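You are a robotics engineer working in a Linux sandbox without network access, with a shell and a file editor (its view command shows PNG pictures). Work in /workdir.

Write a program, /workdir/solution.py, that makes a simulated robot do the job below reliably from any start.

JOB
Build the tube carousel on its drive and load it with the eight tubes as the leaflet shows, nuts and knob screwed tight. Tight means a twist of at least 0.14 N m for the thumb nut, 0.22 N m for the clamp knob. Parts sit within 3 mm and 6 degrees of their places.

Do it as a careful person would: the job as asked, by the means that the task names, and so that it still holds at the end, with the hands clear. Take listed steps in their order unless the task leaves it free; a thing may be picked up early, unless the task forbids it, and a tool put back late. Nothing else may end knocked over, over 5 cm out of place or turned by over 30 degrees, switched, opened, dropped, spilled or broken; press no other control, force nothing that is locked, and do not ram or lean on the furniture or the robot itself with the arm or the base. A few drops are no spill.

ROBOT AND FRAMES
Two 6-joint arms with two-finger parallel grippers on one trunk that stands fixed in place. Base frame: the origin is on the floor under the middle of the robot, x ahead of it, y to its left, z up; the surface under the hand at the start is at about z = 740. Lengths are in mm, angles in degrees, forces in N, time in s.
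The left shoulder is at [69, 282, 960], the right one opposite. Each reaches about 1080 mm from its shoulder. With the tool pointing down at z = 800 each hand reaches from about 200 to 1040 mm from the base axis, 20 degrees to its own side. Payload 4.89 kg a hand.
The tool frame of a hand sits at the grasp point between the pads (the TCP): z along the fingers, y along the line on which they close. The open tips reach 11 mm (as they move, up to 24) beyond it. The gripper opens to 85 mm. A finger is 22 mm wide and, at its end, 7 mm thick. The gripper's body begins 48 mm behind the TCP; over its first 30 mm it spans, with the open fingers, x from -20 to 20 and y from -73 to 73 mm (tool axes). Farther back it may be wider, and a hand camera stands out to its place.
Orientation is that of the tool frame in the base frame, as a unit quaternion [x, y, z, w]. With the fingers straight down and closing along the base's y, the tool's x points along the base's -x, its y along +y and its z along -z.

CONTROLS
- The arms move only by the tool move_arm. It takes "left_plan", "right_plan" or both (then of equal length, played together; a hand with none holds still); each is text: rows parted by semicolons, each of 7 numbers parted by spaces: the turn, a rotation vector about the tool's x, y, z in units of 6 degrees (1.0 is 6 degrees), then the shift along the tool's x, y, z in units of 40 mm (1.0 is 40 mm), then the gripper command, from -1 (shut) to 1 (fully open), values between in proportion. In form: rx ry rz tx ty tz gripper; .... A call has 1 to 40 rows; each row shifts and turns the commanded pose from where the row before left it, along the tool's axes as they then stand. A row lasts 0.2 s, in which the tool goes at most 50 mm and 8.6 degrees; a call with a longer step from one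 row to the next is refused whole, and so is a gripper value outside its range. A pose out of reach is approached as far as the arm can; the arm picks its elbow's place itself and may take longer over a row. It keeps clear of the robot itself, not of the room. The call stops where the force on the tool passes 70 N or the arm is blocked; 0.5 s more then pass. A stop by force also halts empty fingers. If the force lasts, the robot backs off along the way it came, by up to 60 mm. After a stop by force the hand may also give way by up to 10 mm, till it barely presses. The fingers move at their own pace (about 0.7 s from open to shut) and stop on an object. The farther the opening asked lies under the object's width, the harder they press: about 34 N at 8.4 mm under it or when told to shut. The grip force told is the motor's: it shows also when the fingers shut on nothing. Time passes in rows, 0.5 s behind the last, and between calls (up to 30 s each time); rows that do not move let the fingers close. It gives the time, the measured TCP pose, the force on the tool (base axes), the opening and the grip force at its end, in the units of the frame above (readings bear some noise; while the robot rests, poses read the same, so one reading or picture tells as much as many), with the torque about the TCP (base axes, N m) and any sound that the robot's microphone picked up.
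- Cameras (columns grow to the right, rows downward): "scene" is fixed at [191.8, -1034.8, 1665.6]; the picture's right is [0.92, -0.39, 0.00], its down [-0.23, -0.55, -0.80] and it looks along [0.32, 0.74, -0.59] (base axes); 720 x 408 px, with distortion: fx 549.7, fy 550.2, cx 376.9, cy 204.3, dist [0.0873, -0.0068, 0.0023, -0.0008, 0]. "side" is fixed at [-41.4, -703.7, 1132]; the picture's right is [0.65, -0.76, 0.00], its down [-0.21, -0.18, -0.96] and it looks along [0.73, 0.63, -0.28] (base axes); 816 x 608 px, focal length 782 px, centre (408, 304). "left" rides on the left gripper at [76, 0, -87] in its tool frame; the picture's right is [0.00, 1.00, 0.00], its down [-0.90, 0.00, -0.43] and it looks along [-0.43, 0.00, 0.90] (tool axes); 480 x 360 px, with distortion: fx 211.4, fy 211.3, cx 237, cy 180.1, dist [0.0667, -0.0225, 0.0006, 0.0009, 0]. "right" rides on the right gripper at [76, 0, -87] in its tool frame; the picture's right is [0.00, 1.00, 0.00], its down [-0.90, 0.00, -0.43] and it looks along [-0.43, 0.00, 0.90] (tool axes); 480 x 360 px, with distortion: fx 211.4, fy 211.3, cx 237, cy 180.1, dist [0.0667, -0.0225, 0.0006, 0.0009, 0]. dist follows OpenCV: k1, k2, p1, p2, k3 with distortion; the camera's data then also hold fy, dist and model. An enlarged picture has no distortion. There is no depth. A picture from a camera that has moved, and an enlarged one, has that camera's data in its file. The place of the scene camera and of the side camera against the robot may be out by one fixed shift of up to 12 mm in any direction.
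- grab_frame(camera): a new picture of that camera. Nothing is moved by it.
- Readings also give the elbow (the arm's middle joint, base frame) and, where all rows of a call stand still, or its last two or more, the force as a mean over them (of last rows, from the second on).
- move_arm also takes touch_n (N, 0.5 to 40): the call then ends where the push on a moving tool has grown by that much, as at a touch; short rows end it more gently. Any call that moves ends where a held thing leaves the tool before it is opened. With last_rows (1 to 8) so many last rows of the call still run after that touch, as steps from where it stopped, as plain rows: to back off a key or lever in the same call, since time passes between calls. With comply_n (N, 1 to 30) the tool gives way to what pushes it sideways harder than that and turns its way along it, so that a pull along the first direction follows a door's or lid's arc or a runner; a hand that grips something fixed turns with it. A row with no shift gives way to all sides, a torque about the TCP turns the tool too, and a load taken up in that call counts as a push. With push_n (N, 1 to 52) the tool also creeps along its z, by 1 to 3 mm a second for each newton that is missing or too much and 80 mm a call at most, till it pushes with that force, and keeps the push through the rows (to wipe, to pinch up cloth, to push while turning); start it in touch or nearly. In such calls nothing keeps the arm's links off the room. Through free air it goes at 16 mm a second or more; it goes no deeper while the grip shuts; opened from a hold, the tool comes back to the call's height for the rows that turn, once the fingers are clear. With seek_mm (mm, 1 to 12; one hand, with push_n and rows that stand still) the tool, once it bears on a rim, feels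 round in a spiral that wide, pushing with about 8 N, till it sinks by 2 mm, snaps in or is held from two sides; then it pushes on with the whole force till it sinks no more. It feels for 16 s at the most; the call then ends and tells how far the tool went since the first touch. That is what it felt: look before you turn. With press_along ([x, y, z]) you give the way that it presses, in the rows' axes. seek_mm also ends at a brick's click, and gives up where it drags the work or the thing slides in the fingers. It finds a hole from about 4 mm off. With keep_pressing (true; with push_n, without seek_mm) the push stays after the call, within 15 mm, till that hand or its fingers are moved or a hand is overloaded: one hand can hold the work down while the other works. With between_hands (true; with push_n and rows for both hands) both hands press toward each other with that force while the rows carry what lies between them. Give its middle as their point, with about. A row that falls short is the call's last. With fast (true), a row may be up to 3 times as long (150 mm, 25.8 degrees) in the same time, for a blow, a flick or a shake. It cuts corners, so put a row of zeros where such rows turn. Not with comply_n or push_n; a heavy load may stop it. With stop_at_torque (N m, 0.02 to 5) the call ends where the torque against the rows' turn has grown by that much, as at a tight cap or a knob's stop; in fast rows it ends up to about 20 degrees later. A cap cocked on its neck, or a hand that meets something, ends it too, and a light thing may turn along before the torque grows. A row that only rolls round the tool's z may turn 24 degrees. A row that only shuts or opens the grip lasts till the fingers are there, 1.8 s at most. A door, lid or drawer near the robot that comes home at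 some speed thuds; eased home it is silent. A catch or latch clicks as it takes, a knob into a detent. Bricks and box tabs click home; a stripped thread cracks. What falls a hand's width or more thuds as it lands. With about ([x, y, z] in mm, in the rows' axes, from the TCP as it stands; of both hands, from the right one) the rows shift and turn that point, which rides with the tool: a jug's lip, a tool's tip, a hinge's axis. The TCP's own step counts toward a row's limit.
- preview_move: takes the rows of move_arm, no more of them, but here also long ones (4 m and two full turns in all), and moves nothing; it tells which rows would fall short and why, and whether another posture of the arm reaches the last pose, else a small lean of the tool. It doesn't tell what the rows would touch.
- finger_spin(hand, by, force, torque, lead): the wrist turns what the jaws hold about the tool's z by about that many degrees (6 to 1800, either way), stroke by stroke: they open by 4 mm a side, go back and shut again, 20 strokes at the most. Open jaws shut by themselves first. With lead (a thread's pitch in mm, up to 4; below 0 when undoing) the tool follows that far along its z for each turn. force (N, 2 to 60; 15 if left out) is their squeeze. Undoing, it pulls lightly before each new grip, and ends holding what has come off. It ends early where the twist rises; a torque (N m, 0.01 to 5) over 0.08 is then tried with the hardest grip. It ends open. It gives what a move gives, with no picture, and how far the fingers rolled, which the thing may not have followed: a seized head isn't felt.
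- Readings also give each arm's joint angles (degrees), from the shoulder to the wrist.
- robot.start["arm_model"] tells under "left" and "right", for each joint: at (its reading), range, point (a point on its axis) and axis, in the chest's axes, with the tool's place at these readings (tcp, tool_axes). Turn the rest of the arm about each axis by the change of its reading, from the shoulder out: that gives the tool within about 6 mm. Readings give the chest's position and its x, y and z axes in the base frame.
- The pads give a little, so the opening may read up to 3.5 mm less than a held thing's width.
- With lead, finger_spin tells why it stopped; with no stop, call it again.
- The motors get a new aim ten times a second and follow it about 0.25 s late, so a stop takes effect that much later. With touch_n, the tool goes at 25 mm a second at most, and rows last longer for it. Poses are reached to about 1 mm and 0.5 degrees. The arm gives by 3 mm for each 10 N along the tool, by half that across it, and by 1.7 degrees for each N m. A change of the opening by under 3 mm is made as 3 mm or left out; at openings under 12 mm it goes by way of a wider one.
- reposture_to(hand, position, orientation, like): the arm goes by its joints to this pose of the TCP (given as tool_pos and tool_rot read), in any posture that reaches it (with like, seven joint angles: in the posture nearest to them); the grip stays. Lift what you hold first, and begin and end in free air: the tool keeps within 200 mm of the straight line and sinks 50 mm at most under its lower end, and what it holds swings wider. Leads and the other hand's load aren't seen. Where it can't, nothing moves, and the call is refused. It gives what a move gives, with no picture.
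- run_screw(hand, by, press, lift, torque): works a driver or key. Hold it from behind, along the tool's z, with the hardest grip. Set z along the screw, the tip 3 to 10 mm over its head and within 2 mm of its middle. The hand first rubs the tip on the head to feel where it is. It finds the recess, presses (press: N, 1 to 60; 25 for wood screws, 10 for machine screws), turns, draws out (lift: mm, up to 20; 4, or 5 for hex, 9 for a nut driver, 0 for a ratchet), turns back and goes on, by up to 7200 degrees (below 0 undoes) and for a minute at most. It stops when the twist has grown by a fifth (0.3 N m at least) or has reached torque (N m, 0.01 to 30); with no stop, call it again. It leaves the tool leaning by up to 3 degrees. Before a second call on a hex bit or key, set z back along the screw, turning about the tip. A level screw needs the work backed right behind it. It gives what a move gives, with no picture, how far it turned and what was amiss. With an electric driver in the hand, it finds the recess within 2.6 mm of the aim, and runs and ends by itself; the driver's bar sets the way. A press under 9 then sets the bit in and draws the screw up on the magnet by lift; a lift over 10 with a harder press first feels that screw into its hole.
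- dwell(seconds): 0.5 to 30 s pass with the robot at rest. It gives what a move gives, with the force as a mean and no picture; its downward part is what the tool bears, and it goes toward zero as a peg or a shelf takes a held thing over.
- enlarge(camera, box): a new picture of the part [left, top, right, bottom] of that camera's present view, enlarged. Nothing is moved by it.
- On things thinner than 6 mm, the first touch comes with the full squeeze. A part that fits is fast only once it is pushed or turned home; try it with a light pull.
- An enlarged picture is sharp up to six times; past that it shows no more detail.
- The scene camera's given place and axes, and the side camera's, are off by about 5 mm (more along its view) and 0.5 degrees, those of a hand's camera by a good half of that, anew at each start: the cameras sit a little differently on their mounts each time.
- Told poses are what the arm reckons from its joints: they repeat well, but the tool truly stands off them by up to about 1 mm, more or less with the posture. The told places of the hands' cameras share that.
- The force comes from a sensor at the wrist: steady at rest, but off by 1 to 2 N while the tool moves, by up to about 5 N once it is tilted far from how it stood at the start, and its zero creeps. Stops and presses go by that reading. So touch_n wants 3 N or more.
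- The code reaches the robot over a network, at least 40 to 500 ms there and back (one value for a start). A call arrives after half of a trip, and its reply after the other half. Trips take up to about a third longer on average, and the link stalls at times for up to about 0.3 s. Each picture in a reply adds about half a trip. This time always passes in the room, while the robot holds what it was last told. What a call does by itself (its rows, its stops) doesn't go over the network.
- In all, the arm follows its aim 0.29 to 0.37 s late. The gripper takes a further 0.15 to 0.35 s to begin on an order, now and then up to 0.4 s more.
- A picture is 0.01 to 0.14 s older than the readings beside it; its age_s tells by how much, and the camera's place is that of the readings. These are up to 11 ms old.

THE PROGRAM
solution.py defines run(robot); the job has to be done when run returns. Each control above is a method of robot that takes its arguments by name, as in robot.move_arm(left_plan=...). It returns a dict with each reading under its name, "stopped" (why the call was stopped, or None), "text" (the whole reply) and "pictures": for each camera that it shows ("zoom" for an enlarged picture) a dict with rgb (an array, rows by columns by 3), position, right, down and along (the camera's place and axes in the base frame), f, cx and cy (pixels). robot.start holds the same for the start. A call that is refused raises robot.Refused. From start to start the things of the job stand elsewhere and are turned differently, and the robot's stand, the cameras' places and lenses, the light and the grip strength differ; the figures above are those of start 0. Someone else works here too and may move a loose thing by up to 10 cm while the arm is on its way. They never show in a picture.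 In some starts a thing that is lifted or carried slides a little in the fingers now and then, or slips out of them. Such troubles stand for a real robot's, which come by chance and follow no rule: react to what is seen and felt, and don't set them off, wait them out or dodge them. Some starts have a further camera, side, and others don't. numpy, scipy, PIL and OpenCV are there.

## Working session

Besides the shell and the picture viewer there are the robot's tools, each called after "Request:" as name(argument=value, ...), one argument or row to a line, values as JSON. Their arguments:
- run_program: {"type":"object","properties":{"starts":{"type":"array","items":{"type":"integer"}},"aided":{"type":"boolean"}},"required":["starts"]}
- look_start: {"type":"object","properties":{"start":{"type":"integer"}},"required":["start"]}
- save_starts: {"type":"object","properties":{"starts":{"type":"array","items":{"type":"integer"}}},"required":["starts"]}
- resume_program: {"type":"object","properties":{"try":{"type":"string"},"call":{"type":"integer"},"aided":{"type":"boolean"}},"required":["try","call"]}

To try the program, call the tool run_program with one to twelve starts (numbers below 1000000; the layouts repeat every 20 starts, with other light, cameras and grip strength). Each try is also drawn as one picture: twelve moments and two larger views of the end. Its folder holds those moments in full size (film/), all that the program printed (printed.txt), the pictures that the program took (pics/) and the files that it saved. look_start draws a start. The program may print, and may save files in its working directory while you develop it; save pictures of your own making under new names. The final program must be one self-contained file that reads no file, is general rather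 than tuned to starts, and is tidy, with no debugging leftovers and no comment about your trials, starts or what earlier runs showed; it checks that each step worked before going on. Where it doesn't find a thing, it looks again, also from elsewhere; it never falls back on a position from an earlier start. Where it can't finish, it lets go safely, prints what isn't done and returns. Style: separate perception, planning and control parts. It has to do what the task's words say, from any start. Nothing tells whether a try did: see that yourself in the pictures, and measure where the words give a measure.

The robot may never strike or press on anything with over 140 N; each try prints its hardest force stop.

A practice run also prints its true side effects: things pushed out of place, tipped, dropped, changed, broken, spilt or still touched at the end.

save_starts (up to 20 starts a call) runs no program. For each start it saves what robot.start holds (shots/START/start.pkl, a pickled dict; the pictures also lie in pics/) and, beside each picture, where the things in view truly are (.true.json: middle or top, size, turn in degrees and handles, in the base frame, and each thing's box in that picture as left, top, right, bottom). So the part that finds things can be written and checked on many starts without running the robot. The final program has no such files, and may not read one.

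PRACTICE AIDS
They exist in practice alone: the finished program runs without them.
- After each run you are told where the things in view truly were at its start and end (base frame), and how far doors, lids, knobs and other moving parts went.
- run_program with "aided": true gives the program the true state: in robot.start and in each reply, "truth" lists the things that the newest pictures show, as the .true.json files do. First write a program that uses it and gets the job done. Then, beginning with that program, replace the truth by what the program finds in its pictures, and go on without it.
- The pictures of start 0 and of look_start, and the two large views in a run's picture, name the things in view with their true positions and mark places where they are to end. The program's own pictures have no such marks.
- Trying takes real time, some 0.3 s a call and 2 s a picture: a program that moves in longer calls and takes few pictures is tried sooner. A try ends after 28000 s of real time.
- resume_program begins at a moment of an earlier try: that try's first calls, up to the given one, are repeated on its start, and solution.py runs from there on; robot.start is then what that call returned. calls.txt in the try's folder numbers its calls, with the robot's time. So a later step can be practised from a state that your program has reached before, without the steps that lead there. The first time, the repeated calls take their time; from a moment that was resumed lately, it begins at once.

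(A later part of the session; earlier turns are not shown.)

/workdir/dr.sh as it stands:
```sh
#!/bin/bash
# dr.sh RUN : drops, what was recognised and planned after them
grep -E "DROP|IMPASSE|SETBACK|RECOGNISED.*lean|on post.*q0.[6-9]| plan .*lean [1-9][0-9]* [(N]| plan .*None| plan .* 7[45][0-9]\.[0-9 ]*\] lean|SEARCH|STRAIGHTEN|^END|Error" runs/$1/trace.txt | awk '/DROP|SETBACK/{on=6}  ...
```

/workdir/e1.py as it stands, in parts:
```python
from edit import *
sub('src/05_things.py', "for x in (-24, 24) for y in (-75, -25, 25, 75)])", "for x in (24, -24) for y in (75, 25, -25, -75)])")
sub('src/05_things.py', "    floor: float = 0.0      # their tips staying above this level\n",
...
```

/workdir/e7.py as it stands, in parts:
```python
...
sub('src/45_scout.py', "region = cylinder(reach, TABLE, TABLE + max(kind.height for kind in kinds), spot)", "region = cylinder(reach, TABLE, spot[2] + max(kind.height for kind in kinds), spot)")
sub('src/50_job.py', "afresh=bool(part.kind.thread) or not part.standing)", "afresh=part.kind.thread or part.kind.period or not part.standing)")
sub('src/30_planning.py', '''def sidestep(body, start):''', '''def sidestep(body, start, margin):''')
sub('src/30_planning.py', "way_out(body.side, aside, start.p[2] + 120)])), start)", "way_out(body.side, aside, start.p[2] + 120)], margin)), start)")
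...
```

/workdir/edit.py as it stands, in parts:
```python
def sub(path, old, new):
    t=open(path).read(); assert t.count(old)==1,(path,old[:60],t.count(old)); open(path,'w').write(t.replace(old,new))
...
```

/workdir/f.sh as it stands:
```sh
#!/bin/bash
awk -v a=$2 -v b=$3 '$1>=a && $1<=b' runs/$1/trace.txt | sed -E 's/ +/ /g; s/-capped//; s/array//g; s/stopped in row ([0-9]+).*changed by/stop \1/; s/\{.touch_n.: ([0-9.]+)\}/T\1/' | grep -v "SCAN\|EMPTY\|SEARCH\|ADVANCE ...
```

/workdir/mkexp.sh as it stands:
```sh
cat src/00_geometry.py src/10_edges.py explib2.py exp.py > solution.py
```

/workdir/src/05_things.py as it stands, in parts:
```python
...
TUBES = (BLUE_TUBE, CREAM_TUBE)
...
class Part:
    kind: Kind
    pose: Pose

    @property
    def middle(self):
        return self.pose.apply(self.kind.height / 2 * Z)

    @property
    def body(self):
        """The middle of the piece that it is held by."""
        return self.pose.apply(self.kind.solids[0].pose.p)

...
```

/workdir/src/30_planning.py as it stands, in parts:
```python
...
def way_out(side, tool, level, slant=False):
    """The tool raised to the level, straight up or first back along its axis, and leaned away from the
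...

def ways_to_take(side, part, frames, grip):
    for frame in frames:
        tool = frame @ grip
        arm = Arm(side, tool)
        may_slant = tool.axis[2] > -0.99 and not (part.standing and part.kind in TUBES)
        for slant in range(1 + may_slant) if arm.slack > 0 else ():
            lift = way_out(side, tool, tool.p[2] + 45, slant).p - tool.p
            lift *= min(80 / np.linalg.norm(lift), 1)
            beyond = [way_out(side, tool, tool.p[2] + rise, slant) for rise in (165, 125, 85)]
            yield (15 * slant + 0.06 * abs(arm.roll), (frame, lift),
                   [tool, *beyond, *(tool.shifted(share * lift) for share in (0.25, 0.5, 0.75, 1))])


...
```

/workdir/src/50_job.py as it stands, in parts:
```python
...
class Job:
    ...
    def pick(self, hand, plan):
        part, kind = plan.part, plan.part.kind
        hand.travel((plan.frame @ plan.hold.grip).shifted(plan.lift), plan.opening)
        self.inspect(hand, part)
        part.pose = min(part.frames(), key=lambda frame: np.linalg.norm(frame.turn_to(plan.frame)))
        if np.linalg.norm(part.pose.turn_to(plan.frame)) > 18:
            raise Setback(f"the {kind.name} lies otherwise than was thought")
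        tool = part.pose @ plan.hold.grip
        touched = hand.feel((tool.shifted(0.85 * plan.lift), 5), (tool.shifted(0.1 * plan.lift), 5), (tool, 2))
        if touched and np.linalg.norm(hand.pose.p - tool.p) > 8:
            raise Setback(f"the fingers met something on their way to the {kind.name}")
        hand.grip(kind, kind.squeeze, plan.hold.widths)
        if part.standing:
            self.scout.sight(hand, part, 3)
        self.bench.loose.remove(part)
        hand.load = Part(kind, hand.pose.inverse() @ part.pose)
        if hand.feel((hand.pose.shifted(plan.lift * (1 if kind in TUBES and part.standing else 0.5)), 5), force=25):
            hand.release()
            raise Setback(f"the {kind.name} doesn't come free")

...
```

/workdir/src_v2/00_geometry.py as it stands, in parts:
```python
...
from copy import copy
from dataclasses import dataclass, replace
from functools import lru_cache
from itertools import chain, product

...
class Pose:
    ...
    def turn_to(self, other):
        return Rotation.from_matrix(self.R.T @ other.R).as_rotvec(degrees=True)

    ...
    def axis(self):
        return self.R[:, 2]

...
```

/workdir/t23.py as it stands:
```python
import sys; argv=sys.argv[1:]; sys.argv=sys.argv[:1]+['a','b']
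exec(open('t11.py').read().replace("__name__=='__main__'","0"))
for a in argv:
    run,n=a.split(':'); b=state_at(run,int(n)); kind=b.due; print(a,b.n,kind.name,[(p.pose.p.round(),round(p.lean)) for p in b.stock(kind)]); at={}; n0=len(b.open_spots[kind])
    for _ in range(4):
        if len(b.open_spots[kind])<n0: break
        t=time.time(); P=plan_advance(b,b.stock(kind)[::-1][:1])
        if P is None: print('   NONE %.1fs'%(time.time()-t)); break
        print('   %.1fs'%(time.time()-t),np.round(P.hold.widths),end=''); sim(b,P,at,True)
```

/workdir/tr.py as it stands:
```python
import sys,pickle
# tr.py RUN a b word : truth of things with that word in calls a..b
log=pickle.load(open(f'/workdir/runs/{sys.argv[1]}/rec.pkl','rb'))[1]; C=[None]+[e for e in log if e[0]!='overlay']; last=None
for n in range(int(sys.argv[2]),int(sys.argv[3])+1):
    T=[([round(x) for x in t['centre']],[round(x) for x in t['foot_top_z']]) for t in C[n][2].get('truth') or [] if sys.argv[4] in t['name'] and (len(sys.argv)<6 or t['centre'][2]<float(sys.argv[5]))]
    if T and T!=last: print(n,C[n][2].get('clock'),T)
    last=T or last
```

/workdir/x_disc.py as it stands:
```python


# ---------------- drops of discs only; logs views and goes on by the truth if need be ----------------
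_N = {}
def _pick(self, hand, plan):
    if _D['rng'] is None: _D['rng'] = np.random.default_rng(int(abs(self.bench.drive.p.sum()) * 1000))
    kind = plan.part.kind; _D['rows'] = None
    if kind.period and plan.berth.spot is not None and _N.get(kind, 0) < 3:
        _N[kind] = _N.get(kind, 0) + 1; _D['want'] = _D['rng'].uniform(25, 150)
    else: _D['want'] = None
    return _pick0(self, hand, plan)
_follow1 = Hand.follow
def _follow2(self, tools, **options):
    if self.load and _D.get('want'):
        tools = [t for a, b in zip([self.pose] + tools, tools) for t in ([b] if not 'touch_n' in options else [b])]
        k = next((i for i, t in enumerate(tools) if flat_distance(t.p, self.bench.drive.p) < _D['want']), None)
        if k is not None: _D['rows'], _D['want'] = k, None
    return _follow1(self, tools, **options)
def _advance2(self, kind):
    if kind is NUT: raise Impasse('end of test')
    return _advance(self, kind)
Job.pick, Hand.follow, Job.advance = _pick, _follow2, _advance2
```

```bash
cd /workdir && ./dr.sh 019_start12 | sed -n 8,40p; ./f.sh 019_start12 250 312 170 | grep -v " move "; python3 tr.py 019_start12 250 330 upper
```

```text
135 251 DROP lower disc [554. 49. 897.] row 17
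143 258 RECOGNISED black [498. 86. 743.] ('lower disc', ([493, 84, 768. ]), 'lean 0')
145 258 RECOGNISED orange [ 541. -230. 750.] ('spacer', ([ 541, -229, 749. ]), 'lean 90')
145 258 plan lower disc [493 84 740. ] lean 0 ('left', 'tilt 0>0', ([ 0., 0., 45.]), 'cost 35', (), ([32, 32]), ([614. , -10, 788. ]), 'lean -0') 0s
238 468 SETBACK the upper disc slipped out of the fingers
244 475 RECOGNISED grey [ 662. -250. 743.] ('upper disc', ([ 661, -250, 753. ]), 'lean 0')
245 475 plan upper disc [ 661 -250 740. ] lean 0 ('right', 'tilt 0>0', ([ 0., 0., 45.]), 'cost 33', (), ([32, 32]), ([613, -9, 836. ]), 'lean -0') 0s
252 506 DROP upper disc [618. -29. 912.] row 17
272 563 RECOGNISED grey [ 614. -149. 743.] ('upper disc', ([ 615, -158, 785]), 'lean 22')
273 563 RECOGNISED grey [ 615. -154. 774.] ('upper disc', ([ 615 , -158, 785]), 'lean 22')
273 563 plan upper disc [ 615 -154 773] lean 22 ('right', 'tilt 22>0', ([ 0., 0., 45.]), 'cost 17', (False,), ([32, 32]), ([374, 69, 740. ]), 'lean -0') 0s
292 632 DROP upper disc [584. 1. 913.] row 13
308 671 RECOGNISED grey [471. 1. 743.] ('upper disc', ([460, 10, 784]), 'lean 21')
309 671 plan upper disc [465 9 772] lean 21 ('left', 'tilt 21>0', ([ 0., 0., 45.]), 'cost 8', (False,), ([32, 32]), ([374, 69, 740. ]), 'lean -0') 0s
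250 498 locate upper disc [ 661.32 -250.88 740. ] moved [-0.03 -0.8 ] yaw 1.63 q0.75 v0.67 col 0.95
251 500 PUT [613.81 -9.28 836. ]
252 506 DROP upper disc [618. -29. 912.] row 17
253 508 dwel r 1 {'seconds': 1.0} [613.1, -9.2, 941.4] q6 -63.4 tilt 0 F [-1.0, 0.2, -0.2] w 38.5 0.1 
253 508 SETBACK the upper disc was dropped
253 508 REGROUP
257 513 locate lower disc [614.05 -9.07 788. ] moved [0. 1.73] yaw -0.08 q0.62 v0.98 col 0.89
259 513 on post upper disc [-0.37 0.45 2.66] yaw -0.58 q0.13 v0.90 col 0.33
259 513 leaning upper disc [599.65 11.54 771.2 ] lean 14.7 az 147 q0.71 v0.10 col 0.00 8.7s
260 513 locate upper disc [599.66 16.64 740. ] moved [0. 5.1] yaw 31.38 q0.69 v0.04 col 0.00
260 513 leaning upper disc [613.87 -8.62 792.23] lean 0.6 az -73 q1.00 v0.11 col 0.00 3.2s
260 513 RECOGNISED grey [600. 12. 771.] None
263 531 on post upper disc [ 1.82 -1.87 10.59] yaw 1.75 q0.19 v0.95 col 0.26
263 531 leaning upper disc [614.57 -9.48 796.58] lean 4.3 az -17 q0.86 v0.38 col 0.11 8.5s
264 531 locate upper disc [612.7 -2.93 740. ] moved [-1.87 6.55] yaw 6.00 q0.00 v0.03 col 0.00
264 531 leaning upper disc [614.22 -7.73 785.29] lean 5.5 az -149 q0.78 v0.29 col 0.00 3.0s
264 531 RECOGNISED grey [615. -9. 797.] None
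267 547 on post upper disc [ 0.31 -1.83 0.1 ] yaw 0.34 q0.18 v0.91 col 0.04
267 547 leaning upper disc [614.68 -8.96 791.54] lean 1.4 az -72 q0.77 v0.31 col 0.00 8.6s
268 547 locate upper disc [620.79 -15.07 740. ] moved [ 6.11 -6.11] yaw 78.00 q0.00 v0.00 col 0.00
268 547 leaning upper disc [614.61 -10.52 792.72] lean 4.5 az -66 q0.74 v0.34 col 0.00 3.3s
268 547 RECOGNISED grey [615. -9. 792.] None
271 563 on post upper disc [ 0.61 0.35 11.6 ] yaw 3.45 q0.14 v0.81 col 0.45
272 563 locate upper disc [ 621.89 -151.03 740. ] moved [ 7.59 -2.31] yaw 77.14 q0.24 v0.86 col 0.96
272 563 leaning upper disc [ 615.53 -154.07 773.88] lean 21.6 az -92 q0.90 v1.00 col 1.00 3.2s
272 563 RECOGNISED grey [ 614. -149. 743.] ('upper disc', ([ 615.37, -158.85, 785.97]), 'lean 22')
272 563 leaning upper disc [ 615.4 -153.67 773.61] lean 22.6 az -88 q0.91 v0.44 col 1.00 8.2s
273 563 locate upper disc [ 621.59 -150.87 740. ] moved [6.19 2.81] yaw 73.54 q0.71 v0.06 col 0.00
273 563 leaning upper disc [ 615.63 -153.93 773.53] lean 21.9 az -93 q0.98 v0.60 col 1.00 3.1s
273 563 RECOGNISED grey [ 615. -154. 774.] ('upper disc', ([ 615.4 , -158.77, 785.59]), 'lean 22')
273 563 plan upper disc [ 615.53 -154.07 773.88] lean 22 ('right', 'tilt 22>0', ([ 0., 0., 45.]), 'cost 17', (False,), ([32, 32]), ([374.01, 69.17, 740. ]), 'lean -0') 0.
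273 563 PICK 
275 583 locate upper disc [ 614.88 -153.96 773.88] moved [-0.65 0.11] yaw 80.68 q0.72 v0.84 col 0.95
275 583 locate upper disc [ 622.06 -154.77 740. ] moved [6.7 4.08] yaw 76.81 q0.20 v0.79 col 1.00
275 583 leaning upper disc [ 614.78 -154.05 773.26] lean 21.8 az -93 q0.71 v0.84 col 0.95 3.6s
278 594 SET_DOWN [374.01 69.17 740. ]
284 609 locate upper disc [374.59 69.59 740. ] moved [0.58 0.42] yaw 45.24 q0.76 v1.00 col 1.00
284 609 locate upper disc [374.59 69.59 740. ] moved [0.58 0.42] yaw 45.24 q0.76 v1.00 col 1.00
284 609 plan upper disc [374.59 69.59 740. ] lean 0 ('left', 'tilt 0>0', ([ 0., 0., 45.]), 'cost 31', (), ([32, 32]), ([614.05, -9.07, 836. ]), 'lean -0') 0.2s
285 614 PICK 
287 616 locate upper disc [375.1 68.37 740. ] moved [ 0.51 -1.23] yaw 45.61 q0.71 v0.90 col 1.00
287 616 locate upper disc [375.1 68.37 740. ] moved [ 0.51 -1.23] yaw 45.62 q0.70 v0.90 col 1.00
287 616 leaning upper disc [375.14 68.52 740.02] lean 0.8 az 123 q0.72 v0.90 col 1.00 3.2s
290 625 locate upper disc [374.89 68.48 740. ] moved [-0.21 0.12] yaw -44.30 q0.70 v0.69 col 0.95
291 628 PUT [614.05 -9.07 836. ]
292 632 DROP upper disc [584. 1. 913.] row 13
293 634 dwel r 1 {'seconds': 1.0} [398.5, -380.4, 1061.5] q6 -16.2 tilt 0 F [0.1, 0.3, -0.9] w 85.0 0.1 
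293 634 SETBACK the upper disc was dropped
293 634 REGROUP
297 639 locate lower disc [613.81 -10.85 788. ] moved [-0.24 -1.78] yaw -1.29 q0.78 v0.96 col 0.94
299 639 on post upper disc [-0.97 0.14 12.36] yaw -0.74 q0.12 v0.94 col 0.38
299 639 leaning upper disc [619. -36.65 776.8 ] lean 24.1 az -94 q0.42 v0.09 col 0.00 8.9s
300 639 locate upper disc [626.23 -28.7 740. ] moved [7.22 7.94] yaw 40.41 q0.82 v0.04 col 0.00
300 639 leaning upper disc [634.72 -25.24 773.39] lean 14.3 az -53 q1.00 v0.04 col 0.00 3.2s
300 639 RECOGNISED grey [619. -37. 777.] None
303 656 on post upper disc [ 0.23 1.8 13.67] yaw -2.98 q0.15 v0.97 col 0.25
303 656 leaning upper disc [631.99 -6.98 754.69] lean 48.3 az -169 q0.66 v0.24 col 0.00 8.3s
304 656 locate upper disc [638.14 -10.97 740. ] moved [ 6.15 -4. ] yaw 43.91 q0.90 v0.03 col 0.00
304 656 leaning upper disc [607.61 -10.83 791.18] lean 20.2 az 180 q0.44 v0.49 col 0.00 3.2s
304 656 RECOGNISED grey [632. -7. 755.] None
307 671 on post upper disc [-0.52 0.41 3.34] yaw -2.82 q0.16 v0.93 col 0.26
308 671 locate upper disc [468.51 8.05 740. ] moved [-2.72 7.21] yaw 15.96 q0.20 v0.88 col 1.00
308 671 leaning upper disc [465.6 9.57 772.27] lean 21.2 az 173 q0.83 v1.00 col 1.00 3.6s
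308 671 RECOGNISED grey [471. 1. 743.] ('upper disc', ([460.93, 10.16, 784.39]), 'lean 21')
308 671 leaning upper disc [618.65 -8.7 775.05] lean 61.0 az 179 q0.61 v0.31 col 0.00 8.3s
309 671 locate upper disc [618.65 -15.43 740. ] moved [ 0. -6.72] yaw 12.00 q0.00 v0.00 col 0.00
309 671 leaning upper disc [629.76 -13.12 779.73] lean 5.2 az -7 q1.00 v0.08 col 0.00 3.2s
309 671 RECOGNISED grey [619. -9. 775.] None
309 671 plan upper disc [465.6 9.57 772.27] lean 21 ('left', 'tilt 21>0', ([ 0., 0., 45.]), 'cost 8', (False,), ([32, 32]), ([374.01, 69.17, 740. ]), 'lean -0') 0.1s
309 671 PICK 
311 693 locate upper disc [466.2 9.6 772.27] moved [0.61 0.03] yaw 17.68 q0.72 v0.90 col 1.00
311 693 locate upper disc [467.98 4.23 740. ] moved [ 7.05 -5.93] yaw 12.73 q0.18 v0.83 col 0.91
311 693 leaning upper disc [466.29 9.63 772.47] lean 21.1 az 172 q0.72 v0.91 col 1.00 3.5s
250 None [([661, -251, 751], [740, 762])]
251 500.0 [([661, -251, 773], [762, 784])]
252 506.1 [([615, -158, 783], [737, 830])]
278 593.9 [([615, -158, 806], [760, 853])]
279 600.0 [([374, 68, 770], [758, 783])]
280 603.4 [([375, 69, 751], [740, 762])]
291 627.5 [([375, 69, 774], [763, 785])]
292 632.1 [([485, 7, 789], [732, 847])]
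293 633.7 [([462, 11, 783], [730, 835])]
313 702.5 [([462, 11, 782], [730, 835])]
314 704.3 [([461, 11, 805], [753, 858])]
315 708.5 [([374, 70, 771], [759, 782])]
316 711.8 [([374, 70, 751], [740, 762])]
324 729.1 [([374, 69, 751], [740, 762])]
326 731.1 [([374, 70, 774], [763, 785])]
327 736.5 [([614, -9, 903], [891, 914])]
329 738.0 [([614, -10, 888], [877, 900])]
330 742.3 [([615, -10, 847], [836, 858])]
```

```bash
cd /workdir && cat > /tmp/e.py <<'EOF'
from edit import *
sub('src/30_planning.py', '''        may_slant = tool.axis[2] > -0.99 and not (part.standing and part.kind in TUBES)
        for slant in range(1 + may_slant) if arm.slack > 0 else ():
            lift = way_out(side, tool, tool.p[2] + 45, slant).p - tool.p
            lift *= min(80 / np.linalg.norm(lift), 1)
            beyond = [way_out(side, tool, tool.p[2] + rise, slant) for rise in (165, 125, 85)]
            yield (15 * slant + 0.06 * abs(arm.roll), (frame, lift),
''', '''        failures = sum(np.linalg.norm(tool.turn_to(other)) < 20 for other in part.tried)
        may_rise = abs(tool.R[2, 1]) < 0.15
        may_slant = tool.axis[2] > -0.99 and not (part.standing and part.kind in TUBES)
        for slant in compress((False, True), (may_rise, may_slant)) if arm.slack > 0 else ():
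            lift = way_out(side, tool, tool.p[2] + 45, slant).p - tool.p
            lift *= min(80 / np.linalg.norm(lift), 1)
            beyond = [way_out(side, tool, tool.p[2] + rise, slant) for rise in (165, 125, 85)]
            yield (15 * slant + 0.06 * abs(arm.roll) + 30 * failures, (frame, lift),
''')
sub('src/30_planning.py', '''def ways_to_take(side, part, frames, grip):
''', '''def ways_to_take(side, part, frames, grip):
    """The hand comes straight down, if its fingers are level with each other, or else along its axis."""
''')
sub('src/00_geometry.py', 'import chain, product', 'import chain, compress, product')
sub('src/00_geometry.py', 'import dataclass, replace', 'import dataclass, field, replace')
sub('src/05_things.py', '''    kind: Kind
    pose: Pose
''', '''    kind: Kind
    pose: Pose
    tried: list = field(default_factory=list)       # poses of the tool in which a hand failed to take it
''')
sub('src/50_job.py', '''        tool = part.pose @ plan.hold.grip
''', '''        tool = part.pose @ plan.hold.grip
        part.tried.append(tool)
''')
EOF
PYTHONPATH=. python3 /tmp/e.py && cat x_fall.py x_disc.py > /tmp/x.py && ./build.sh dev /tmp/x.py && python3 t23.py 019_start10:300 019_start11:400 019_start13:400; cat build.sh
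```

```text
2130 solution.py
019_start10:300 (297, 'state advance') upper disc [(array([ 602., -107.,  793.]), 36)]
   0.3s [32 32]   upper disc [ 602. -107.] lean 36>-0 table right tilt 36>0 roll 80>-4 cost 23 [ 0.  0. 45.] [[(601, -124, 840), (601, -124, 850), (554, -251, 850), (554, -251, 790)]] 0.4s
   0.2s [32 32]   upper disc [ 554. -251.] lean 0>-0  right tilt 0>0 roll -4>-23 cost 30 [ 0.  0. 45.] [[(554, -251, 792), (554, -251, 942), (615, -10, 942), (615, -10, 922)]] 0.7s
019_start11:400 (399, 'state advance') upper disc [(array([ 678., -107.,  793.]), 36)]
   0.2s [32 32]   upper disc [ 678. -107.] lean 36>-0 table right tilt 36>0 roll 5>3 cost 26 [  3. -33.  45.] [[(593, -229, 839), (603, -310, 790)]] 0.2s
   0.2s [32 32]   upper disc [ 603. -310.] lean 0>-0  right tilt 0>0 roll 3>-24 cost 33 [ 0.  0. 45.] [[(603, -310, 792), (603, -310, 867), (627, -195, 867), (627, -195, 927), (666, -9, 927), (666, -9, 922)]] 0.5s
019_start13:400 (399, 'state advance') upper disc [(array([590.,  86., 799.]), 40)]
   0.1s [32 32]   upper disc [590.  86.] lean 40>-0 table left tilt 40>0 roll 78>6 cost 21 [ 0.  0. 45.] [[(592, 105, 844), (592, 105, 844), (552, 230, 820), (552, 230, 790)]] 0.4s
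   0.2s [32 32]   upper disc [552. 230.] lean 0>-0  left tilt 0>0 roll 6>27 cost 31 [ 0.  0. 45.] [[(552, 230, 792), (552, 230, 942), (613, -9, 942), (613, -9, 922)]] 0.9s
#!/bin/bash
cd /workdir; cat src/*.py > solution.py; [ "$1" = dev ] && cat dev_tail.py >> solution.py; [ -n "$2" ] && cat $2 >> solution.py; python3 -c "import solution" && wc -l solution.py
```

Request:
run_program(
  starts=[10,11,13,14],
  aided=true,
)

```text
start 10: the program ran to its end; ended at 1066 s after 445 calls; force stops 0; side effects: none; picture: runs/020_start10/film.png
truly, at the start (base frame, mm): thrust ring middle [408.0, 153.0, 746.0], turned -165.0 degrees; lower disc middle [623.0, 187.0, 772.0], turned -86.0 degrees; upper disc middle [594.0, -271.0, 751.0], turned -1.0 degrees; spacer middle [860.0, 436.0, 760.0], turned 108.0 degrees; spacer middle [528.0, 351.0, 760.0], turned -34.0 degrees; spacer middle [489.0, 204.0, 760.0], turned -7.0 degrees; spacer middle [584.0, 391.0, 760.0], turned 76.0 degrees; cream-capped saline tube middle [755.0, 300.0, 794.0], turned -90.0 degrees; cream-capped saline tube middle [803.0, 250.0, 794.0], turned -90.0 degrees; blue-capped broth tube middle [755.0, 200.0, 794.0], turned -90.0 degrees; blue-capped broth tube middle [803.0, 150.0, 794.0], turned -90.0 degrees; blue-capped broth tube middle [755.0, 250.0, 794.0], turned -90.0 degrees; blue-capped broth tube middle [803.0, 300.0, 794.0], turned -90.0 degrees; cream-capped saline tube middle [803.0, 200.0, 794.0], turned -90.0 degrees; cream-capped saline tube middle [755.0, 150.0, 794.0], turned -90.0 degrees; thumb nut middle [672.0, -124.0, 747.0], turned 94.0 degrees
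truly, at the end (base frame, mm): thrust ring middle [614.0, -10.0, 782.0], turned -180.0 degrees; lower disc middle [614.0, -10.0, 820.0], turned -2.0 degrees; upper disc middle [614.0, -11.0, 847.0], turned 88.0 degrees; spacer middle [578.0, -44.0, 816.0], turned 76.0 degrees; spacer middle [580.0, 27.0, 816.0], turned -80.0 degrees; spacer middle [648.0, -46.0, 816.0], turned -21.0 degrees; spacer middle [651.0, 24.0, 816.0], turned 118.0 degrees; cream-capped saline tube middle [755.0, 300.0, 794.0], turned -90.0 degrees; cream-capped saline tube middle [803.0, 250.0, 794.0], turned -90.0 degrees; blue-capped broth tube middle [755.0, 200.0, 794.0], turned -90.0 degrees; blue-capped broth tube middle [803.0, 150.0, 794.0], turned -90.0 degrees; blue-capped broth tube middle [755.0, 250.0, 794.0], turned -90.0 degrees; blue-capped broth tube middle [803.0, 300.0, 794.0], turned -90.0 degrees; cream-capped saline tube middle [803.0, 200.0, 794.0], turned -90.0 degrees; cream-capped saline tube middle [755.0, 150.0, 794.0], turned -90.0 degrees; thumb nut middle [672.0, -124.0, 747.0], turned 94.0 degrees
Setback: the lower disc was dropped.
Setback: the lower disc was dropped.
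Setback: the lower disc was dropped.
Setback: the spacer slipped out of the fingers.
Setback: the spacer slipped out of the fingers.
Setback: the upper disc was dropped.
Setback: the upper disc was dropped.
Setback: the upper disc slipped out of the fingers.
Stopped: end of test. Not fitted: 4 x thumb nut, 1 x clamp knob, 4 x blue-capped tube, 4 x cream-capped tube.

start 11: the program ran to its end; ended at 1444 s after 478 calls; force stops 0; side effects: none; picture: runs/020_start11/film.png
truly, at the start (base frame, mm): thrust ring middle [753.0, -95.0, 746.0], turned 71.0 degrees; lower disc middle [666.0, 186.0, 772.0], turned -82.0 degrees; upper disc middle [663.0, -257.0, 751.0], turned 168.0 degrees; spacer middle [578.0, 327.0, 760.0], turned -159.0 degrees; spacer middle [756.0, 322.0, 760.0], turned 79.0 degrees; spacer middle [518.0, 142.0, 760.0], turned -14.0 degrees; spacer middle [943.0, 246.0, 760.0], turned 134.0 degrees; cream-capped saline tube middle [805.0, 300.0, 794.0], turned -90.0 degrees; cream-capped saline tube middle [853.0, 250.0, 794.0], turned -90.0 degrees; blue-capped broth tube middle [805.0, 200.0, 794.0], turned -90.0 degrees; blue-capped broth tube middle [853.0, 150.0, 794.0], turned -90.0 degrees; blue-capped broth tube middle [805.0, 250.0, 794.0], turned -90.0 degrees; blue-capped broth tube middle [853.0, 300.0, 794.0], turned -90.0 degrees; cream-capped saline tube middle [853.0, 200.0, 794.0], turned -90.0 degrees; cream-capped saline tube middle [805.0, 150.0, 794.0], turned -90.0 degrees; thumb nut middle [528.0, -53.0, 747.0], turned 59.0 degrees
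truly, at the end (base frame, mm): thrust ring middle [663.0, -10.0, 782.0], turned 111.0 degrees; lower disc middle [664.0, -10.0, 820.0], turned -1.0 degrees; upper disc middle [664.0, -11.0, 848.0], turned 89.0 degrees; spacer middle [629.0, 26.0, 816.0], turned 167.0 degrees; spacer middle [699.0, -46.0, 816.0], turned 47.0 degrees; spacer middle [700.0, 25.0, 816.0], turned 12.0 degrees; spacer middle [628.0, -44.0, 816.0], turned -137.0 degrees; cream-capped saline tube middle [805.0, 300.0, 794.0], turned -90.0 degrees; cream-capped saline tube middle [853.0, 250.0, 794.0], turned -90.0 degrees; blue-capped broth tube middle [805.0, 200.0, 794.0], turned -90.0 degrees; blue-capped broth tube middle [853.0, 150.0, 794.0], turned -90.0 degrees; blue-capped broth tube middle [805.0, 250.0, 794.0], turned -90.0 degrees; blue-capped broth tube middle [853.0, 300.0, 794.0], turned -90.0 degrees; cream-capped saline tube middle [853.0, 200.0, 794.0], turned -90.0 degrees; cream-capped saline tube middle [805.0, 150.0, 794.0], turned -90.0 degrees; thumb nut middle [528.0, -53.0, 747.0], turned 59.0 degrees
Setback: the thumb nut isn't where it was thought to be.
Setback: the lower disc was dropped.
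Setback: the lower disc was dropped.
Setback: the lower disc was dropped.
Setback: the upper disc was dropped.
Setback: the upper disc was dropped.
Setback: the upper disc was dropped.
Stopped: end of test. Not fitted: 4 x thumb nut, 1 x clamp knob, 4 x blue-capped tube, 4 x cream-capped tube.

start 13: the program ran to its end; ended at 644 s after 300 calls; force stops 0; side effects: none; picture: runs/020_start13/film.png
truly, at the start (base frame, mm): thrust ring middle [349.0, 21.0, 746.0], turned 139.0 degrees; lower disc middle [623.0, 242.0, 772.0], turned -91.0 degrees; upper disc middle [651.0, -197.0, 751.0], turned -177.0 degrees; spacer middle [745.0, 4.0, 760.0], turned -128.0 degrees; spacer middle [908.0, 357.0, 760.0], turned -44.0 degrees; spacer middle [725.0, 413.0, 760.0], turned -132.0 degrees; spacer middle [601.0, 366.0, 760.0], turned -46.0 degrees; cream-capped saline tube middle [755.0, 300.0, 794.0], turned -90.0 degrees; cream-capped saline tube middle [803.0, 250.0, 794.0], turned -90.0 degrees; blue-capped broth tube middle [755.0, 200.0, 794.0], turned -90.0 degrees; blue-capped broth tube middle [803.0, 150.0, 794.0], turned -90.0 degrees; blue-capped broth tube middle [755.0, 250.0, 794.0], turned -90.0 degrees; blue-capped broth tube middle [803.0, 300.0, 794.0], turned -90.0 degrees; cream-capped saline tube middle [803.0, 200.0, 794.0], turned -90.0 degrees; cream-capped saline tube middle [755.0, 150.0, 794.0], turned -90.0 degrees; thumb nut middle [360.0, -160.0, 747.0], turned 85.0 degrees
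truly, at the end (base frame, mm): thrust ring middle [614.0, -9.0, 782.0], turned 150.0 degrees; lower disc middle [614.0, -10.0, 820.0], turned 92.0 degrees; upper disc middle [579.0, 137.0, 783.0], turned -16.0 degrees; spacer middle [580.0, -46.0, 816.0], turned -111.0 degrees; spacer middle [651.0, -43.0, 816.0], turned -89.0 degrees; spacer middle [648.0, 27.0, 816.0], turned -96.0 degrees; spacer middle [577.0, 24.0, 816.0], turned -91.0 degrees; cream-capped saline tube middle [755.0, 300.0, 794.0], turned -90.0 degrees; cream-capped saline tube middle [803.0, 250.0, 794.0], turned -90.0 degrees; blue-capped broth tube middle [755.0, 200.0, 794.0], turned -90.0 degrees; blue-capped broth tube middle [803.0, 150.0, 794.0], turned -90.0 degrees; blue-capped broth tube middle [755.0, 250.0, 794.0], turned -90.0 degrees; blue-capped broth tube middle [803.0, 300.0, 794.0], turned -90.0 degrees; cream-capped saline tube middle [803.0, 200.0, 794.0], turned -90.0 degrees; cream-capped saline tube middle [755.0, 150.0, 794.0], turned -90.0 degrees; thumb nut middle [360.0, -160.0, 747.0], turned 85.0 degrees
Setback: the fingers closed to 32.4 mm, not on the thrust ring.
Setback: the lower disc was dropped.
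Setback: the lower disc was dropped.
Setback: the lower disc was dropped.
Setback: the upper disc was dropped.
Setback: the upper disc was dropped.
IMPASSE the upper disc can't be got at
Stopped: the upper disc can't be got at. Not fitted: 1 x upper disc, 4 x thumb nut, 1 x clamp knob, 4 x blue-capped tube, 4 x cream-capped tube.

start 14: the program ran to its end; ended at 866 s after 373 calls; force stops 1, the hardest at 76 N; side effects: none; picture: runs/020_start14/film.png
truly, at the start (base frame, mm): thrust ring middle [738.0, -4.0, 746.0], turned 104.0 degrees; lower disc middle [485.0, 319.0, 772.0], turned -39.0 degrees; upper disc middle [644.0, -177.0, 751.0], turned 101.0 degrees; spacer middle [501.0, 98.0, 760.0], turned 27.0 degrees; spacer middle [654.0, 420.0, 760.0], turned 20.0 degrees; spacer middle [849.0, 359.0, 760.0], turned 39.0 degrees; spacer middle [718.0, 463.0, 760.0], turned 73.0 degrees; cream-capped saline tube middle [755.0, 300.0, 794.0], turned -90.0 degrees; cream-capped saline tube middle [803.0, 250.0, 794.0], turned -90.0 degrees; blue-capped broth tube middle [755.0, 200.0, 794.0], turned -90.0 degrees; blue-capped broth tube middle [803.0, 150.0, 794.0], turned -90.0 degrees; blue-capped broth tube middle [755.0, 250.0, 794.0], turned -90.0 degrees; blue-capped broth tube middle [803.0, 300.0, 794.0], turned -90.0 degrees; cream-capped saline tube middle [803.0, 200.0, 794.0], turned -90.0 degrees; cream-capped saline tube middle [755.0, 150.0, 794.0], turned -90.0 degrees; thumb nut middle [451.0, -100.0, 747.0], turned 34.0 degrees
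truly, at the end (base frame, mm): thrust ring middle [613.0, -10.0, 782.0], turned 136.0 degrees; lower disc middle [614.0, -10.0, 820.0], turned -88.0 degrees; upper disc middle [648.0, -114.0, 801.0], turned 159.0 degrees; spacer middle [577.0, 24.0, 816.0], turned 32.0 degrees; spacer middle [651.0, -43.0, 816.0], turned 3.0 degrees; spacer middle [648.0, 26.0, 816.0], turned 58.0 degrees; spacer middle [580.0, -46.0, 816.0], turned 20.0 degrees; cream-capped saline tube middle [755.0, 300.0, 794.0], turned -90.0 degrees; cream-capped saline tube middle [803.0, 250.0, 794.0], turned -90.0 degrees; blue-capped broth tube middle [755.0, 200.0, 794.0], turned -90.0 degrees; blue-capped broth tube middle [803.0, 150.0, 794.0], turned -90.0 degrees; blue-capped broth tube middle [755.0, 250.0, 794.0], turned -90.0 degrees; blue-capped broth tube middle [803.0, 300.0, 794.0], turned -90.0 degrees; cream-capped saline tube middle [803.0, 200.0, 794.0], turned -90.0 degrees; cream-capped saline tube middle [755.0, 150.0, 794.0], turned -90.0 degrees; thumb nut middle [451.0, -100.0, 747.0], turned 34.0 degrees
Setback: the thrust ring isn't where it was thought to be.
Setback: the lower disc was dropped.
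Setback: the lower disc was dropped.
Setback: the lower disc was dropped.
Setback: the spacer lies otherwise than was thought.
Setback: the upper disc was dropped.
Setback: the upper disc isn't where it was thought to be.
Setback: the upper disc slipped out of the fingers.
Setback: the upper disc slipped out of the fingers.
Setback: the upper disc slipped out of the fingers.
Setback: the upper disc slipped out of the fingers.
Setback: the upper disc slipped out of the fingers.
IMPASSE the upper disc can't be got at
Stopped: the upper disc can't be got at. Not fitted: 1 x upper disc, 4 x thumb nut, 1 x clamp knob, 4 x blue-capped tube, 4 x cream-capped tube.
```

```bash
cd /workdir && grep -n "SETBACK\|DROP\|IMPASSE" runs/020_start13/trace.txt | cut -c1-120; n=$(grep "closed to" runs/020_start13/trace.txt | head -1 | cut -d' ' -f1); ./f.sh 020_start13 $((n-6)) $((n+14)) 170; python3 tr.py 020_start13 1 $((n+14)) ring; tail -22 runs/020_start13/trace.txt | cut -c1-200
```

```text
98:81 110 SETBACK the fingers closed to 32.4 mm, not on the thrust ring
149:108 168 DROP lower disc [617.  85. 913.] row 11
151:109 170 SETBACK the lower disc was dropped
199:134 238 DROP lower disc [553.  94. 902.] row 17
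201:135 240 SETBACK the lower disc was dropped
231:149 282 DROP lower disc [578.  53. 898.] row 11
233:150 283 SETBACK the lower disc was dropped
401:251 501 DROP upper disc [ 648. -117.  913.] row 12
403:252 503 SETBACK the upper disc was dropped
479:292 632 DROP upper disc [591.  80. 912.] row 11
481:293 634 SETBACK the upper disc was dropped
498:298 639 IMPASSE the upper disc can't be got at
75 97 locate thrust ring [ 525.92 -344.47 740. ] moved [-0.82 -0.62] yaw 0.00 q0.00 v1.00 col 0.00
75 97 leaning thrust ring [ 533.09 -335.96 759.8 ] lean 45 az -138 q0.21 v1.00 col 0.21
75 97 locate thumb nut [ 527.03 -342.99 740. ] moved [0.21 0.49] yaw 0.00 q0.78 v1.00 col 1.00
75 97 locate thumb nut [ 526.96 -343.51 754. ] moved [0.25 0.47] yaw 180.00 q0.43 v1.00 col 1.00
75 97 RECOGNISED brass [ 527. -343. 750.] ('thumb nut', ([ 527.03, -342.99, 749. ]), 'lean 0')
76 97 locate clamp knob [ 679.42 -372.39 740. ] moved [-0.23 0.31] yaw 0.00 q0.90 v1.00 col 1.00
76 97 locate clamp knob [ 681.78 -374. 762. ] moved [-0.63 0.29] yaw 180.00 q0.27 v1.00 col 1.00
76 97 RECOGNISED red [ 682. -374. 750.] ('clamp knob', ([ 679.42, -372.39, 755. ]), 'lean 0')
76 97 plan thrust ring [348.28 20.22 740. ] lean 0 ('left', 'tilt 0>0', ([ 0., 0., 45.]), 'cost 58', (), ([44, 44]), ([612.9 , -9.63, 804. ]), 'lean -0') 1.7s
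77 102 move r 8 [401.1, -380.1, 1059.9] q6 -16.4 tilt 0 F [0.8, -0.3, -0.2] w 85.2 0.0 
77 102 PICK 
78 105 move l 11 [347.5, 19.5, 809.1] q6 -6.3 tilt 0 F [0.1, 0.1, -0.3] w 56.4 0.1 
79 105 locate thrust ring [348.01 21.35 740. ] moved [-0.27 1.13] yaw 0.00 q0.97 v1.00 col 1.00
80 109 move l 12 T8.0 [348.5, 20.9, 763.5] q6 -6.8 tilt 0 F [-0.2, -0.8, 0.3] w 56.4 0.0 
81 110 move l 1 [348.5, 20.8, 763.5] q6 -6.8 tilt 0 F [0.1, -0.7, 0.2] w 32.4 0.0 
81 110 SETBACK the fingers closed to 32.4 mm, not on the thrust ring
81 110 REGROUP
82 112 move l 1 [348.5, 20.8, 763.5] q6 -6.8 tilt 0 F [0.1, -0.6, 0.2] w 38.4 0.1 
83 115 move l 15 T20 [348.8, 20.7, 833.9] q6 -6.8 tilt 0 F [-0.2, -0.1, -0.7] w 38.4 0.1 
84 117 move l 3 [348.7, 20.7, 833.8] q6 -6.8 tilt 0 F [-0.1, -0.1, -0.3] w 85.2 0.1 
86 117 locate thrust ring [343.61 27.35 740. ] moved [-4.4 6. ] yaw -45.00 q0.00 v0.97 col 0.00
87 117 on post thrust ring [ 1.6 -0.8 0. ] yaw 0.20 q0.00 v0.00 col 0.00
88 117 locate thrust ring [303.81 111.21 740. ] moved [ 0.74 -2.43] yaw 0.00 q0.87 v1.00 col 1.00
88 117 locate thumb nut [294.09 104.55 740. ] moved [-8.8 -8.47] yaw 0.00 q0.00 v1.00 col 0.71
88 117 locate thumb nut [306.11 108.39 754. ] moved [ 2.99 -5.45] yaw 180.00 q0.18 v1.00 col 0.54
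88 117 leaning thumb nut [307.12 109.71 750.36] lean 145 az -2 q0.33 v1.00 col 0.50
88 117 RECOGNISED brass [303. 113. 750.] ('thrust ring', ([303.81, 111.21, 746. ]), 'lean 0')
88 117 plan thrust ring [303.81 111.21 740. ] lean 0 ('left', 'tilt 0>0', ([ 0., 0., 45.]), 'cost 61', (), ([44, 44]), ([612.9 , -9.63, 804. ]), 'lean -0') 1.2s
88 117 PICK 
89 122 move l 5 [304.3, 111.3, 808.7] q6 1.9 tilt 0 F [-0.1, -0.6, -0.2] w 56.4 0.0 
90 122 locate thrust ring [303.88 111.65 740. ] moved [0.07 0.44] yaw 0.00 q0.97 v1.00 col 1.00
91 126 move l 12 T8.0 [304.6, 110.8, 764.4] q6 1.6 tilt 0 F [0.3, -0.6, 0.5] w 56.4 0.0 
92 127 move l 1 [304.5, 110.9, 764.5] q6 1.6 tilt 0 F [0.0, -0.2, 0.3] w 43.6 32.9 
93 127 locate thrust ring [304.35 111.31 740. ] moved [ 0.47 -0.33] yaw -30.00 q0.93 v0.88 col 1.00
94 129 move l 5 T25 [304.0, 110.9, 786.4] q6 1.6 tilt 0 F [0.3, -0.7, -2.1] w 43.6 32.1 
94 129 PUT [612.9 -9.63 804. ]
95 136 move l 27 [613.2, -10.0, 917.3] q6 -3.2 tilt 0 F [0.0, -0.1, -1.3] w 43.6 32.8 
1 2.7 [([349, 21, 746], [740, 752])]
80 108.8 [([305, 111, 746], [740, 752])]
94 129.1 [([304, 111, 768], [762, 774])]
95 135.7 [([614, -10, 899], [893, 905])]
292 632 DROP upper disc [591.  80. 912.] row 11
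293 634     dwel r 1 {'seconds': 1.0} [401.5, -380.7, 1056.8] q6 -16.6 tilt 0 F [-0.6, -1.5, -0.3] w 84.8 0.0 
293 634 SETBACK the upper disc was dropped
293 634 REGROUP
293 634 EMPTY 
294 635     move l 1  [604.7, 19.6, 941.2] q6 22.1 tilt 0 F [-0.2, 0.4, 0.2] w 45.6 0.0 
295 637     move l 8 {'touch_n': 20} [605.3, 19.4, 979.8] q6 22.1 tilt 0 F [0.1, 0.0, -0.8] w 45.6 0.1 
296 639     move l 3  [605.3, 19.4, 979.9] q6 22.1 tilt 0 F [-0.1, 0.0, -0.8] w 85.2 0.1 
297 639   locate lower disc [612.83  -9.36 788.  ] moved [-0.28  0.31] yaw 2.42 q0.80 v0.96 col 0.95
297 639 SCAN 
298 639 SEARCH 
298 639 ADVANCE upper disc
298 639 SEARCH 
298 639  plan upper disc [ 787.06 -225.99  743.4 ] lean 59 None 0.1s
298 639  plan upper disc [ 787.06 -225.99  743.4 ] lean 59 None 0.1s
298 639  plan upper disc [ 787.06 -225.99  743.4 ] lean 59 None 0.1s
298 639  plan upper disc [ 787.06 -225.99  743.4 ] lean 59 None 0.1s
298 639  plan upper disc [ 787.06 -225.99  743.4 ] lean 59 None 0.1s
298 639  plan upper disc [ 787.06 -225.99  743.4 ] lean 59 None 0.1s
298 639 IMPASSE the upper disc can't be got at
300 644     move l 11  [399.1, 328.9, 1058.8] q6 -7.3 tilt 0 F [-0.2, -0.7, -0.2] w 85.2 0.0 
300 644 END real 667 cpu 206
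```

```bash
cd /workdir && grep "SETBACK\|DROP\|IMPASSE\| plan upper\|RECOGNISED grey.*lean\|stopped" runs/020_start14/trace.txt | grep -v "T8\|touch_n': [58]" | sed -E 's/ +/ /g; s/array//g' | cut -c1-220 | tail -42
```

```text
126 231 DROP lower disc [572. 100. 897.] row 18
127 232 SETBACK the lower disc was dropped
162 311 DROP lower disc [593. 10. 897.] row 21
163 313 SETBACK the lower disc was dropped
195 396 SETBACK the spacer lies otherwise than was thought
260 523 plan upper disc [ 644.94 -174.09 740. ] lean 0 ('right', 'tilt 0>0', ([ 0., 0., 45.]), 'cost 31', (), ([32, 32]), ([613.6 , -9.36, 836. ]), 'lean -0') 0.2s
268 551 DROP upper disc [ 628. -106. 912.] row 14
269 553 SETBACK the upper disc was dropped
288 603 RECOGNISED grey [642. -87. 743.] ('upper disc', ([ 632.85, -114.67, 802.95]), 'lean 36')
289 603 RECOGNISED grey [ 732. -285. 841.] ('upper disc', ([ 739.63, -269.05, 848.98]), 'lean 60')
289 603 plan upper disc [ 728.38 -269.43 842.48] lean 60 ('right', 'tilt 38>45', ([19.69, 29.22, 45. ]), 'cost 102', (False,), ([32, 32]), ([ 455. , -270.15, 740. ]), 'lean -0') 0.3s
291 624 SETBACK the upper disc isn't where it was thought to be
296 635 plan upper disc [ 631.95 -107.12 792.4 ] lean 36 ('right', 'tilt 36>0', ([ 3.82, -32.2 , 45. ]), 'cost 36', (False,), ([32, 32]), ([ 455. , -270.15, 740. ]), 'lean -0') 0.2s
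302 652 move r 17 [625.1, -147.9, 848.7] q6 30.8 tilt 37 F [-1.4, 0.5, 1.9] w 20.4 0.0 ['stops so far: 1, the hardest at 76 N', 'stopped in row 3 (right hand): the force on the tool passed its limit at 76 N (the readings
302 652 SETBACK the upper disc slipped out of the fingers
317 694 RECOGNISED grey [678. -93. 743.] ('upper disc', ([ 654.99, -115.57, 800.98]), 'lean 34')
318 694 plan upper disc [ 654.96 -108.4 790.14] lean 34 ('right', 'tilt 34>0', ([ 0.11, -29.8 , 45. ]), 'cost 29', (False,), ([32, 32]), ([ 455. , -270.15, 740. ]), 'lean -0') 0.1s
324 729 move r 15 [584.0, -210.0, 838.3] q6 10.5 tilt 35 F [-1.0, 0.3, 2.3] w 19.5 0.1 ['stops so far: 1, the hardest at 76 N', 'stopped in row 4 (right hand): the held thing left the tool; the commanded pose is now the 
324 729 SETBACK the upper disc slipped out of the fingers
331 736 RECOGNISED grey [664. -98. 743.] ('upper disc', ([ 650.27, -115.18, 802.89]), 'lean 35')
332 736 plan upper disc [ 650.67 -107.68 792.28] lean 35 ('right', 'tilt 35>0', ([ -1.7, -31.8, 45. ]), 'cost 29', (False,), ([32, 32]), ([ 455. , -270.15, 740. ]), 'lean -0') 0.2s
338 771 move r 16 [588.3, -203.7, 838.4] q6 15.0 tilt 35 F [-1.2, -0.1, 1.7] w 20.4 0.0 ['stops so far: 1, the hardest at 76 N', 'stopped in row 3 (right hand): the held thing left the tool; the commanded pose is now the
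338 771 SETBACK the upper disc slipped out of the fingers
345 778 RECOGNISED grey [ 660. -101. 743.] ('upper disc', ([ 646.66, -117.02, 802.95]), 'lean 35')
346 778 plan upper disc [ 647.44 -109.54 792.35] lean 35 ('right', 'tilt 35>0', ([ -3.32, -31.78, 45. ]), 'cost 29', (False,), ([32, 32]), ([ 455. , -270.15, 740. ]), 'lean -0') 0.2s
352 811 move r 16 [587.9, -199.2, 838.7] q6 18.0 tilt 36 F [-1.4, 0.2, 1.9] w 19.5 0.1 ['stops so far: 1, the hardest at 76 N', 'stopped in row 3 (right hand): the held thing left the tool; the commanded pose is now the 
352 811 SETBACK the upper disc slipped out of the fingers
359 818 RECOGNISED grey [658. -98. 743.] ('upper disc', ([ 644.95, -115.24, 802.88]), 'lean 35')
360 818 RECOGNISED grey [ 705. -279. 811.] ('upper disc', ([ 790.26, -207.24, 757.48]), 'lean 40')
360 818 plan upper disc [ 781.92 -207.29 747.51] lean 40 None 0.2s
360 818 plan upper disc [ 781.92 -207.29 747.51] lean 40 None 0.2s
360 818 plan upper disc [ 781.92 -207.29 747.51] lean 40 None 0.2s
360 818 plan upper disc [ 645.36 -107.74 792.27] lean 35 ('right', 'tilt 35>0', ([ -1.71, -31.8 , 45. ]), 'cost 29', (False,), ([32, 32]), ([ 455. , -270.15, 740. ]), 'lean -0') 0.3s
366 854 move r 16 [579.7, -206.9, 839.0] q6 17.9 tilt 36 F [-1.3, 0.2, 1.7] w 19.5 0.1 ['stops so far: 1, the hardest at 76 N', 'stopped in row 4 (right hand): the held thing left the tool; the commanded pose is now the 
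366 854 SETBACK the upper disc slipped out of the fingers
371 861 plan upper disc [ 781.92 -207.29 747.51] lean 40 None 0.2s
371 861 plan upper disc [ 781.92 -207.29 747.51] lean 40 None 0.2s
371 861 plan upper disc [ 781.92 -207.29 747.51] lean 40 None 0.2s
371 861 plan upper disc [ 781.92 -207.29 747.51] lean 40 None 0.2s
371 861 plan upper disc [ 781.92 -207.29 747.51] lean 40 None 0.2s
371 861 plan upper disc [ 781.92 -207.29 747.51] lean 40 None 0.2s
371 861 IMPASSE the upper disc can't be got at
```

```bash
cd /workdir && for r in 019_start1{0,1,2,3} 020_start1{0,1,3,4}; do grep -B1 "RECOGNISED \(grey\|black\).*lean [1-9]" runs/$r/trace.txt | grep leaning | sed -E 's/ +/ /g; s/\.[0-9]+ / /g; s/leaning //' | awk -v r=$r '{print r, $0}' | cut -c5-110; done | awk '{k=$1 $6 $7; if(!(k in s)) print; s[k]=1}' | sed -E 's/ disc//; s/start//' | head -60; python3 ov.py 020_start14 o 3 0.9 288:lean 297:lean 317:lean 289:lean 360:lean p299
```

```text
10 103 146 lower [617 112 756.84] lean 10 az 89 q0 v1 col 0 3.5s
10 118 188 lower [630 112 756.74] lean 10 az 81 q0 v1 col 0 4.0s
10 132 226 lower [621 115 756.61] lean 10 az 83 q0 v1 col 0 3.3s
10 235 467 upper [ 602 -106 793.26] lean 36 az -95 q0 v0 col 1 3.1s
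11 134 258 lower [670 108 757 ] lean 11 az 90 q0 v1 col 0 3.6s
11 149 304 lower [662 105 757.98] lean 11 az 93 q0 v1 col 0 3.4s
11 239 504 upper [ 767 -168 800.39] lean 52 az -4 q0 v0 col 1 3.5s
11 327 846 upper [ 676 -107 793.17] lean 36 az -86 q0 v0 col 1 2.9s
12 101 146 lower [647 127 754.39] lean 9 az 82 q0 v0 col 1 3.7s
12 116 191 lower [637 84 764.26] lean 16 az 78 q0 v1 col 1 3.5s
12 272 563 upper [ 615 -154 773.88] lean 21 az -92 q0 v1 col 1 3.2s
12 308 671 upper [465 9 772.27] lean 21 az 173 q0 v1 col 1 3.6s
13 107 159 lower [621 110 757.43] lean 11 az 85 q0 v1 col 0 3.3s
13 122 202 lower [528 104 755.25] lean 9 az 132 q0 v0 col 1 3.5s
13 137 246 lower [507 51 757.68] lean 10 az 153 q0 v0 col 1 3.5s
13 240 498 upper [ 659 -160 770.91] lean 20 az -73 q0 v1 col 1 3.4s
13 286 634 upper [594 90 797.66] lean 40 az 81 q0 v1 col 1 3.4s
10 103 148 lower [638 110 756.82] lean 10 az 81 q0 v1 col 0 3.1s
10 118 191 lower [637 107 758.01] lean 11 az 81 q0 v1 col 0 3.2s
10 132 228 lower [632 94 763.97] lean 15 az 75 q0 v1 col 1 3.5s
10 336 794 upper [610 -99 799.55] lean 41 az -99 q0 v0 col 1 3.5s
10 400 948 upper [ 588 -108 798. ] lean 40 az -85 q0 v1 col 1 3.5s
11 126 230 lower [666 103 758.93] lean 11 az 90 q0 v1 col 0 3.2s
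11 141 275 lower [662 123 756.58] lean 10 az 92 q0 v0 col 1 3.0s
11 155 314 lower [643 99 758.61] lean 11 az 101 q0 v1 col 1 4.2s
11 403 1233 upper [ 666 -100 800.18] lean 41 az -97 q0 v0 col 1 3.5s
11 434 1322 upper [ 636 -151 773.08] lean 21 az -106 q0 v1 col 1 3.6s
11 461 1392 upper [ 790 -294 758.42] lean 44 az -3 q0 v0 col 1 3.2s
13 115 175 lower [623 90 764.38] lean 15 az 86 q0 v1 col 0 3.8s
13 116 175 lower [624 90 764.27] lean 15 az 88 q0 v0 col 1 3.1s
13 141 245 lower [547 106 756.36] lean 10 az 118 q0 v1 col 1 3.2s
13 157 289 lower [546 70 764.97] lean 15 az 126 q0 v1 col 1 3.1s
13 271 554 upper [ 651 -108 797.88] lean 40 az -85 q0 v1 col 1 3.6s
13 272 554 upper [ 787 -225 743 ] lean 59 az -3 q0 v0 col 1 3.5s
14 107 168 lower [600 87 765.17] lean 16 az 93 q0 v1 col 0 3.3s
14 134 238 lower [566 108 766.01] lean 16 az 53 q0 v1 col 0 3.5s
14 169 318 lower [592 7 824.23] lean 62 az 143 q0 v1 col 0 3.6s
14 288 603 upper [ 631 -107 792 ] lean 35 az -83 q0 v0 col 1 3.4s
14 289 603 upper [ 728 -269 842.48] lean 60 az 2 q0 v0 col 1 3.1s
14 317 694 upper [ 654 -108 790.14] lean 33 az -90 q0 v0 col 0 3.4s
14 331 736 upper [ 650 -107 792.28] lean 35 az -93 q0 v0 col 1 3.6s
14 345 778 upper [ 647 -109 792.35] lean 35 az -96 q0 v0 col 1 3.2s
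14 359 818 upper [ 645 -107 792.27] lean 35 az -93 q0 v0 col 1 3.5s
14 360 818 upper [ 781 -207 747.51] lean 39 az 0 q0 v0 col 1 3.6s
```

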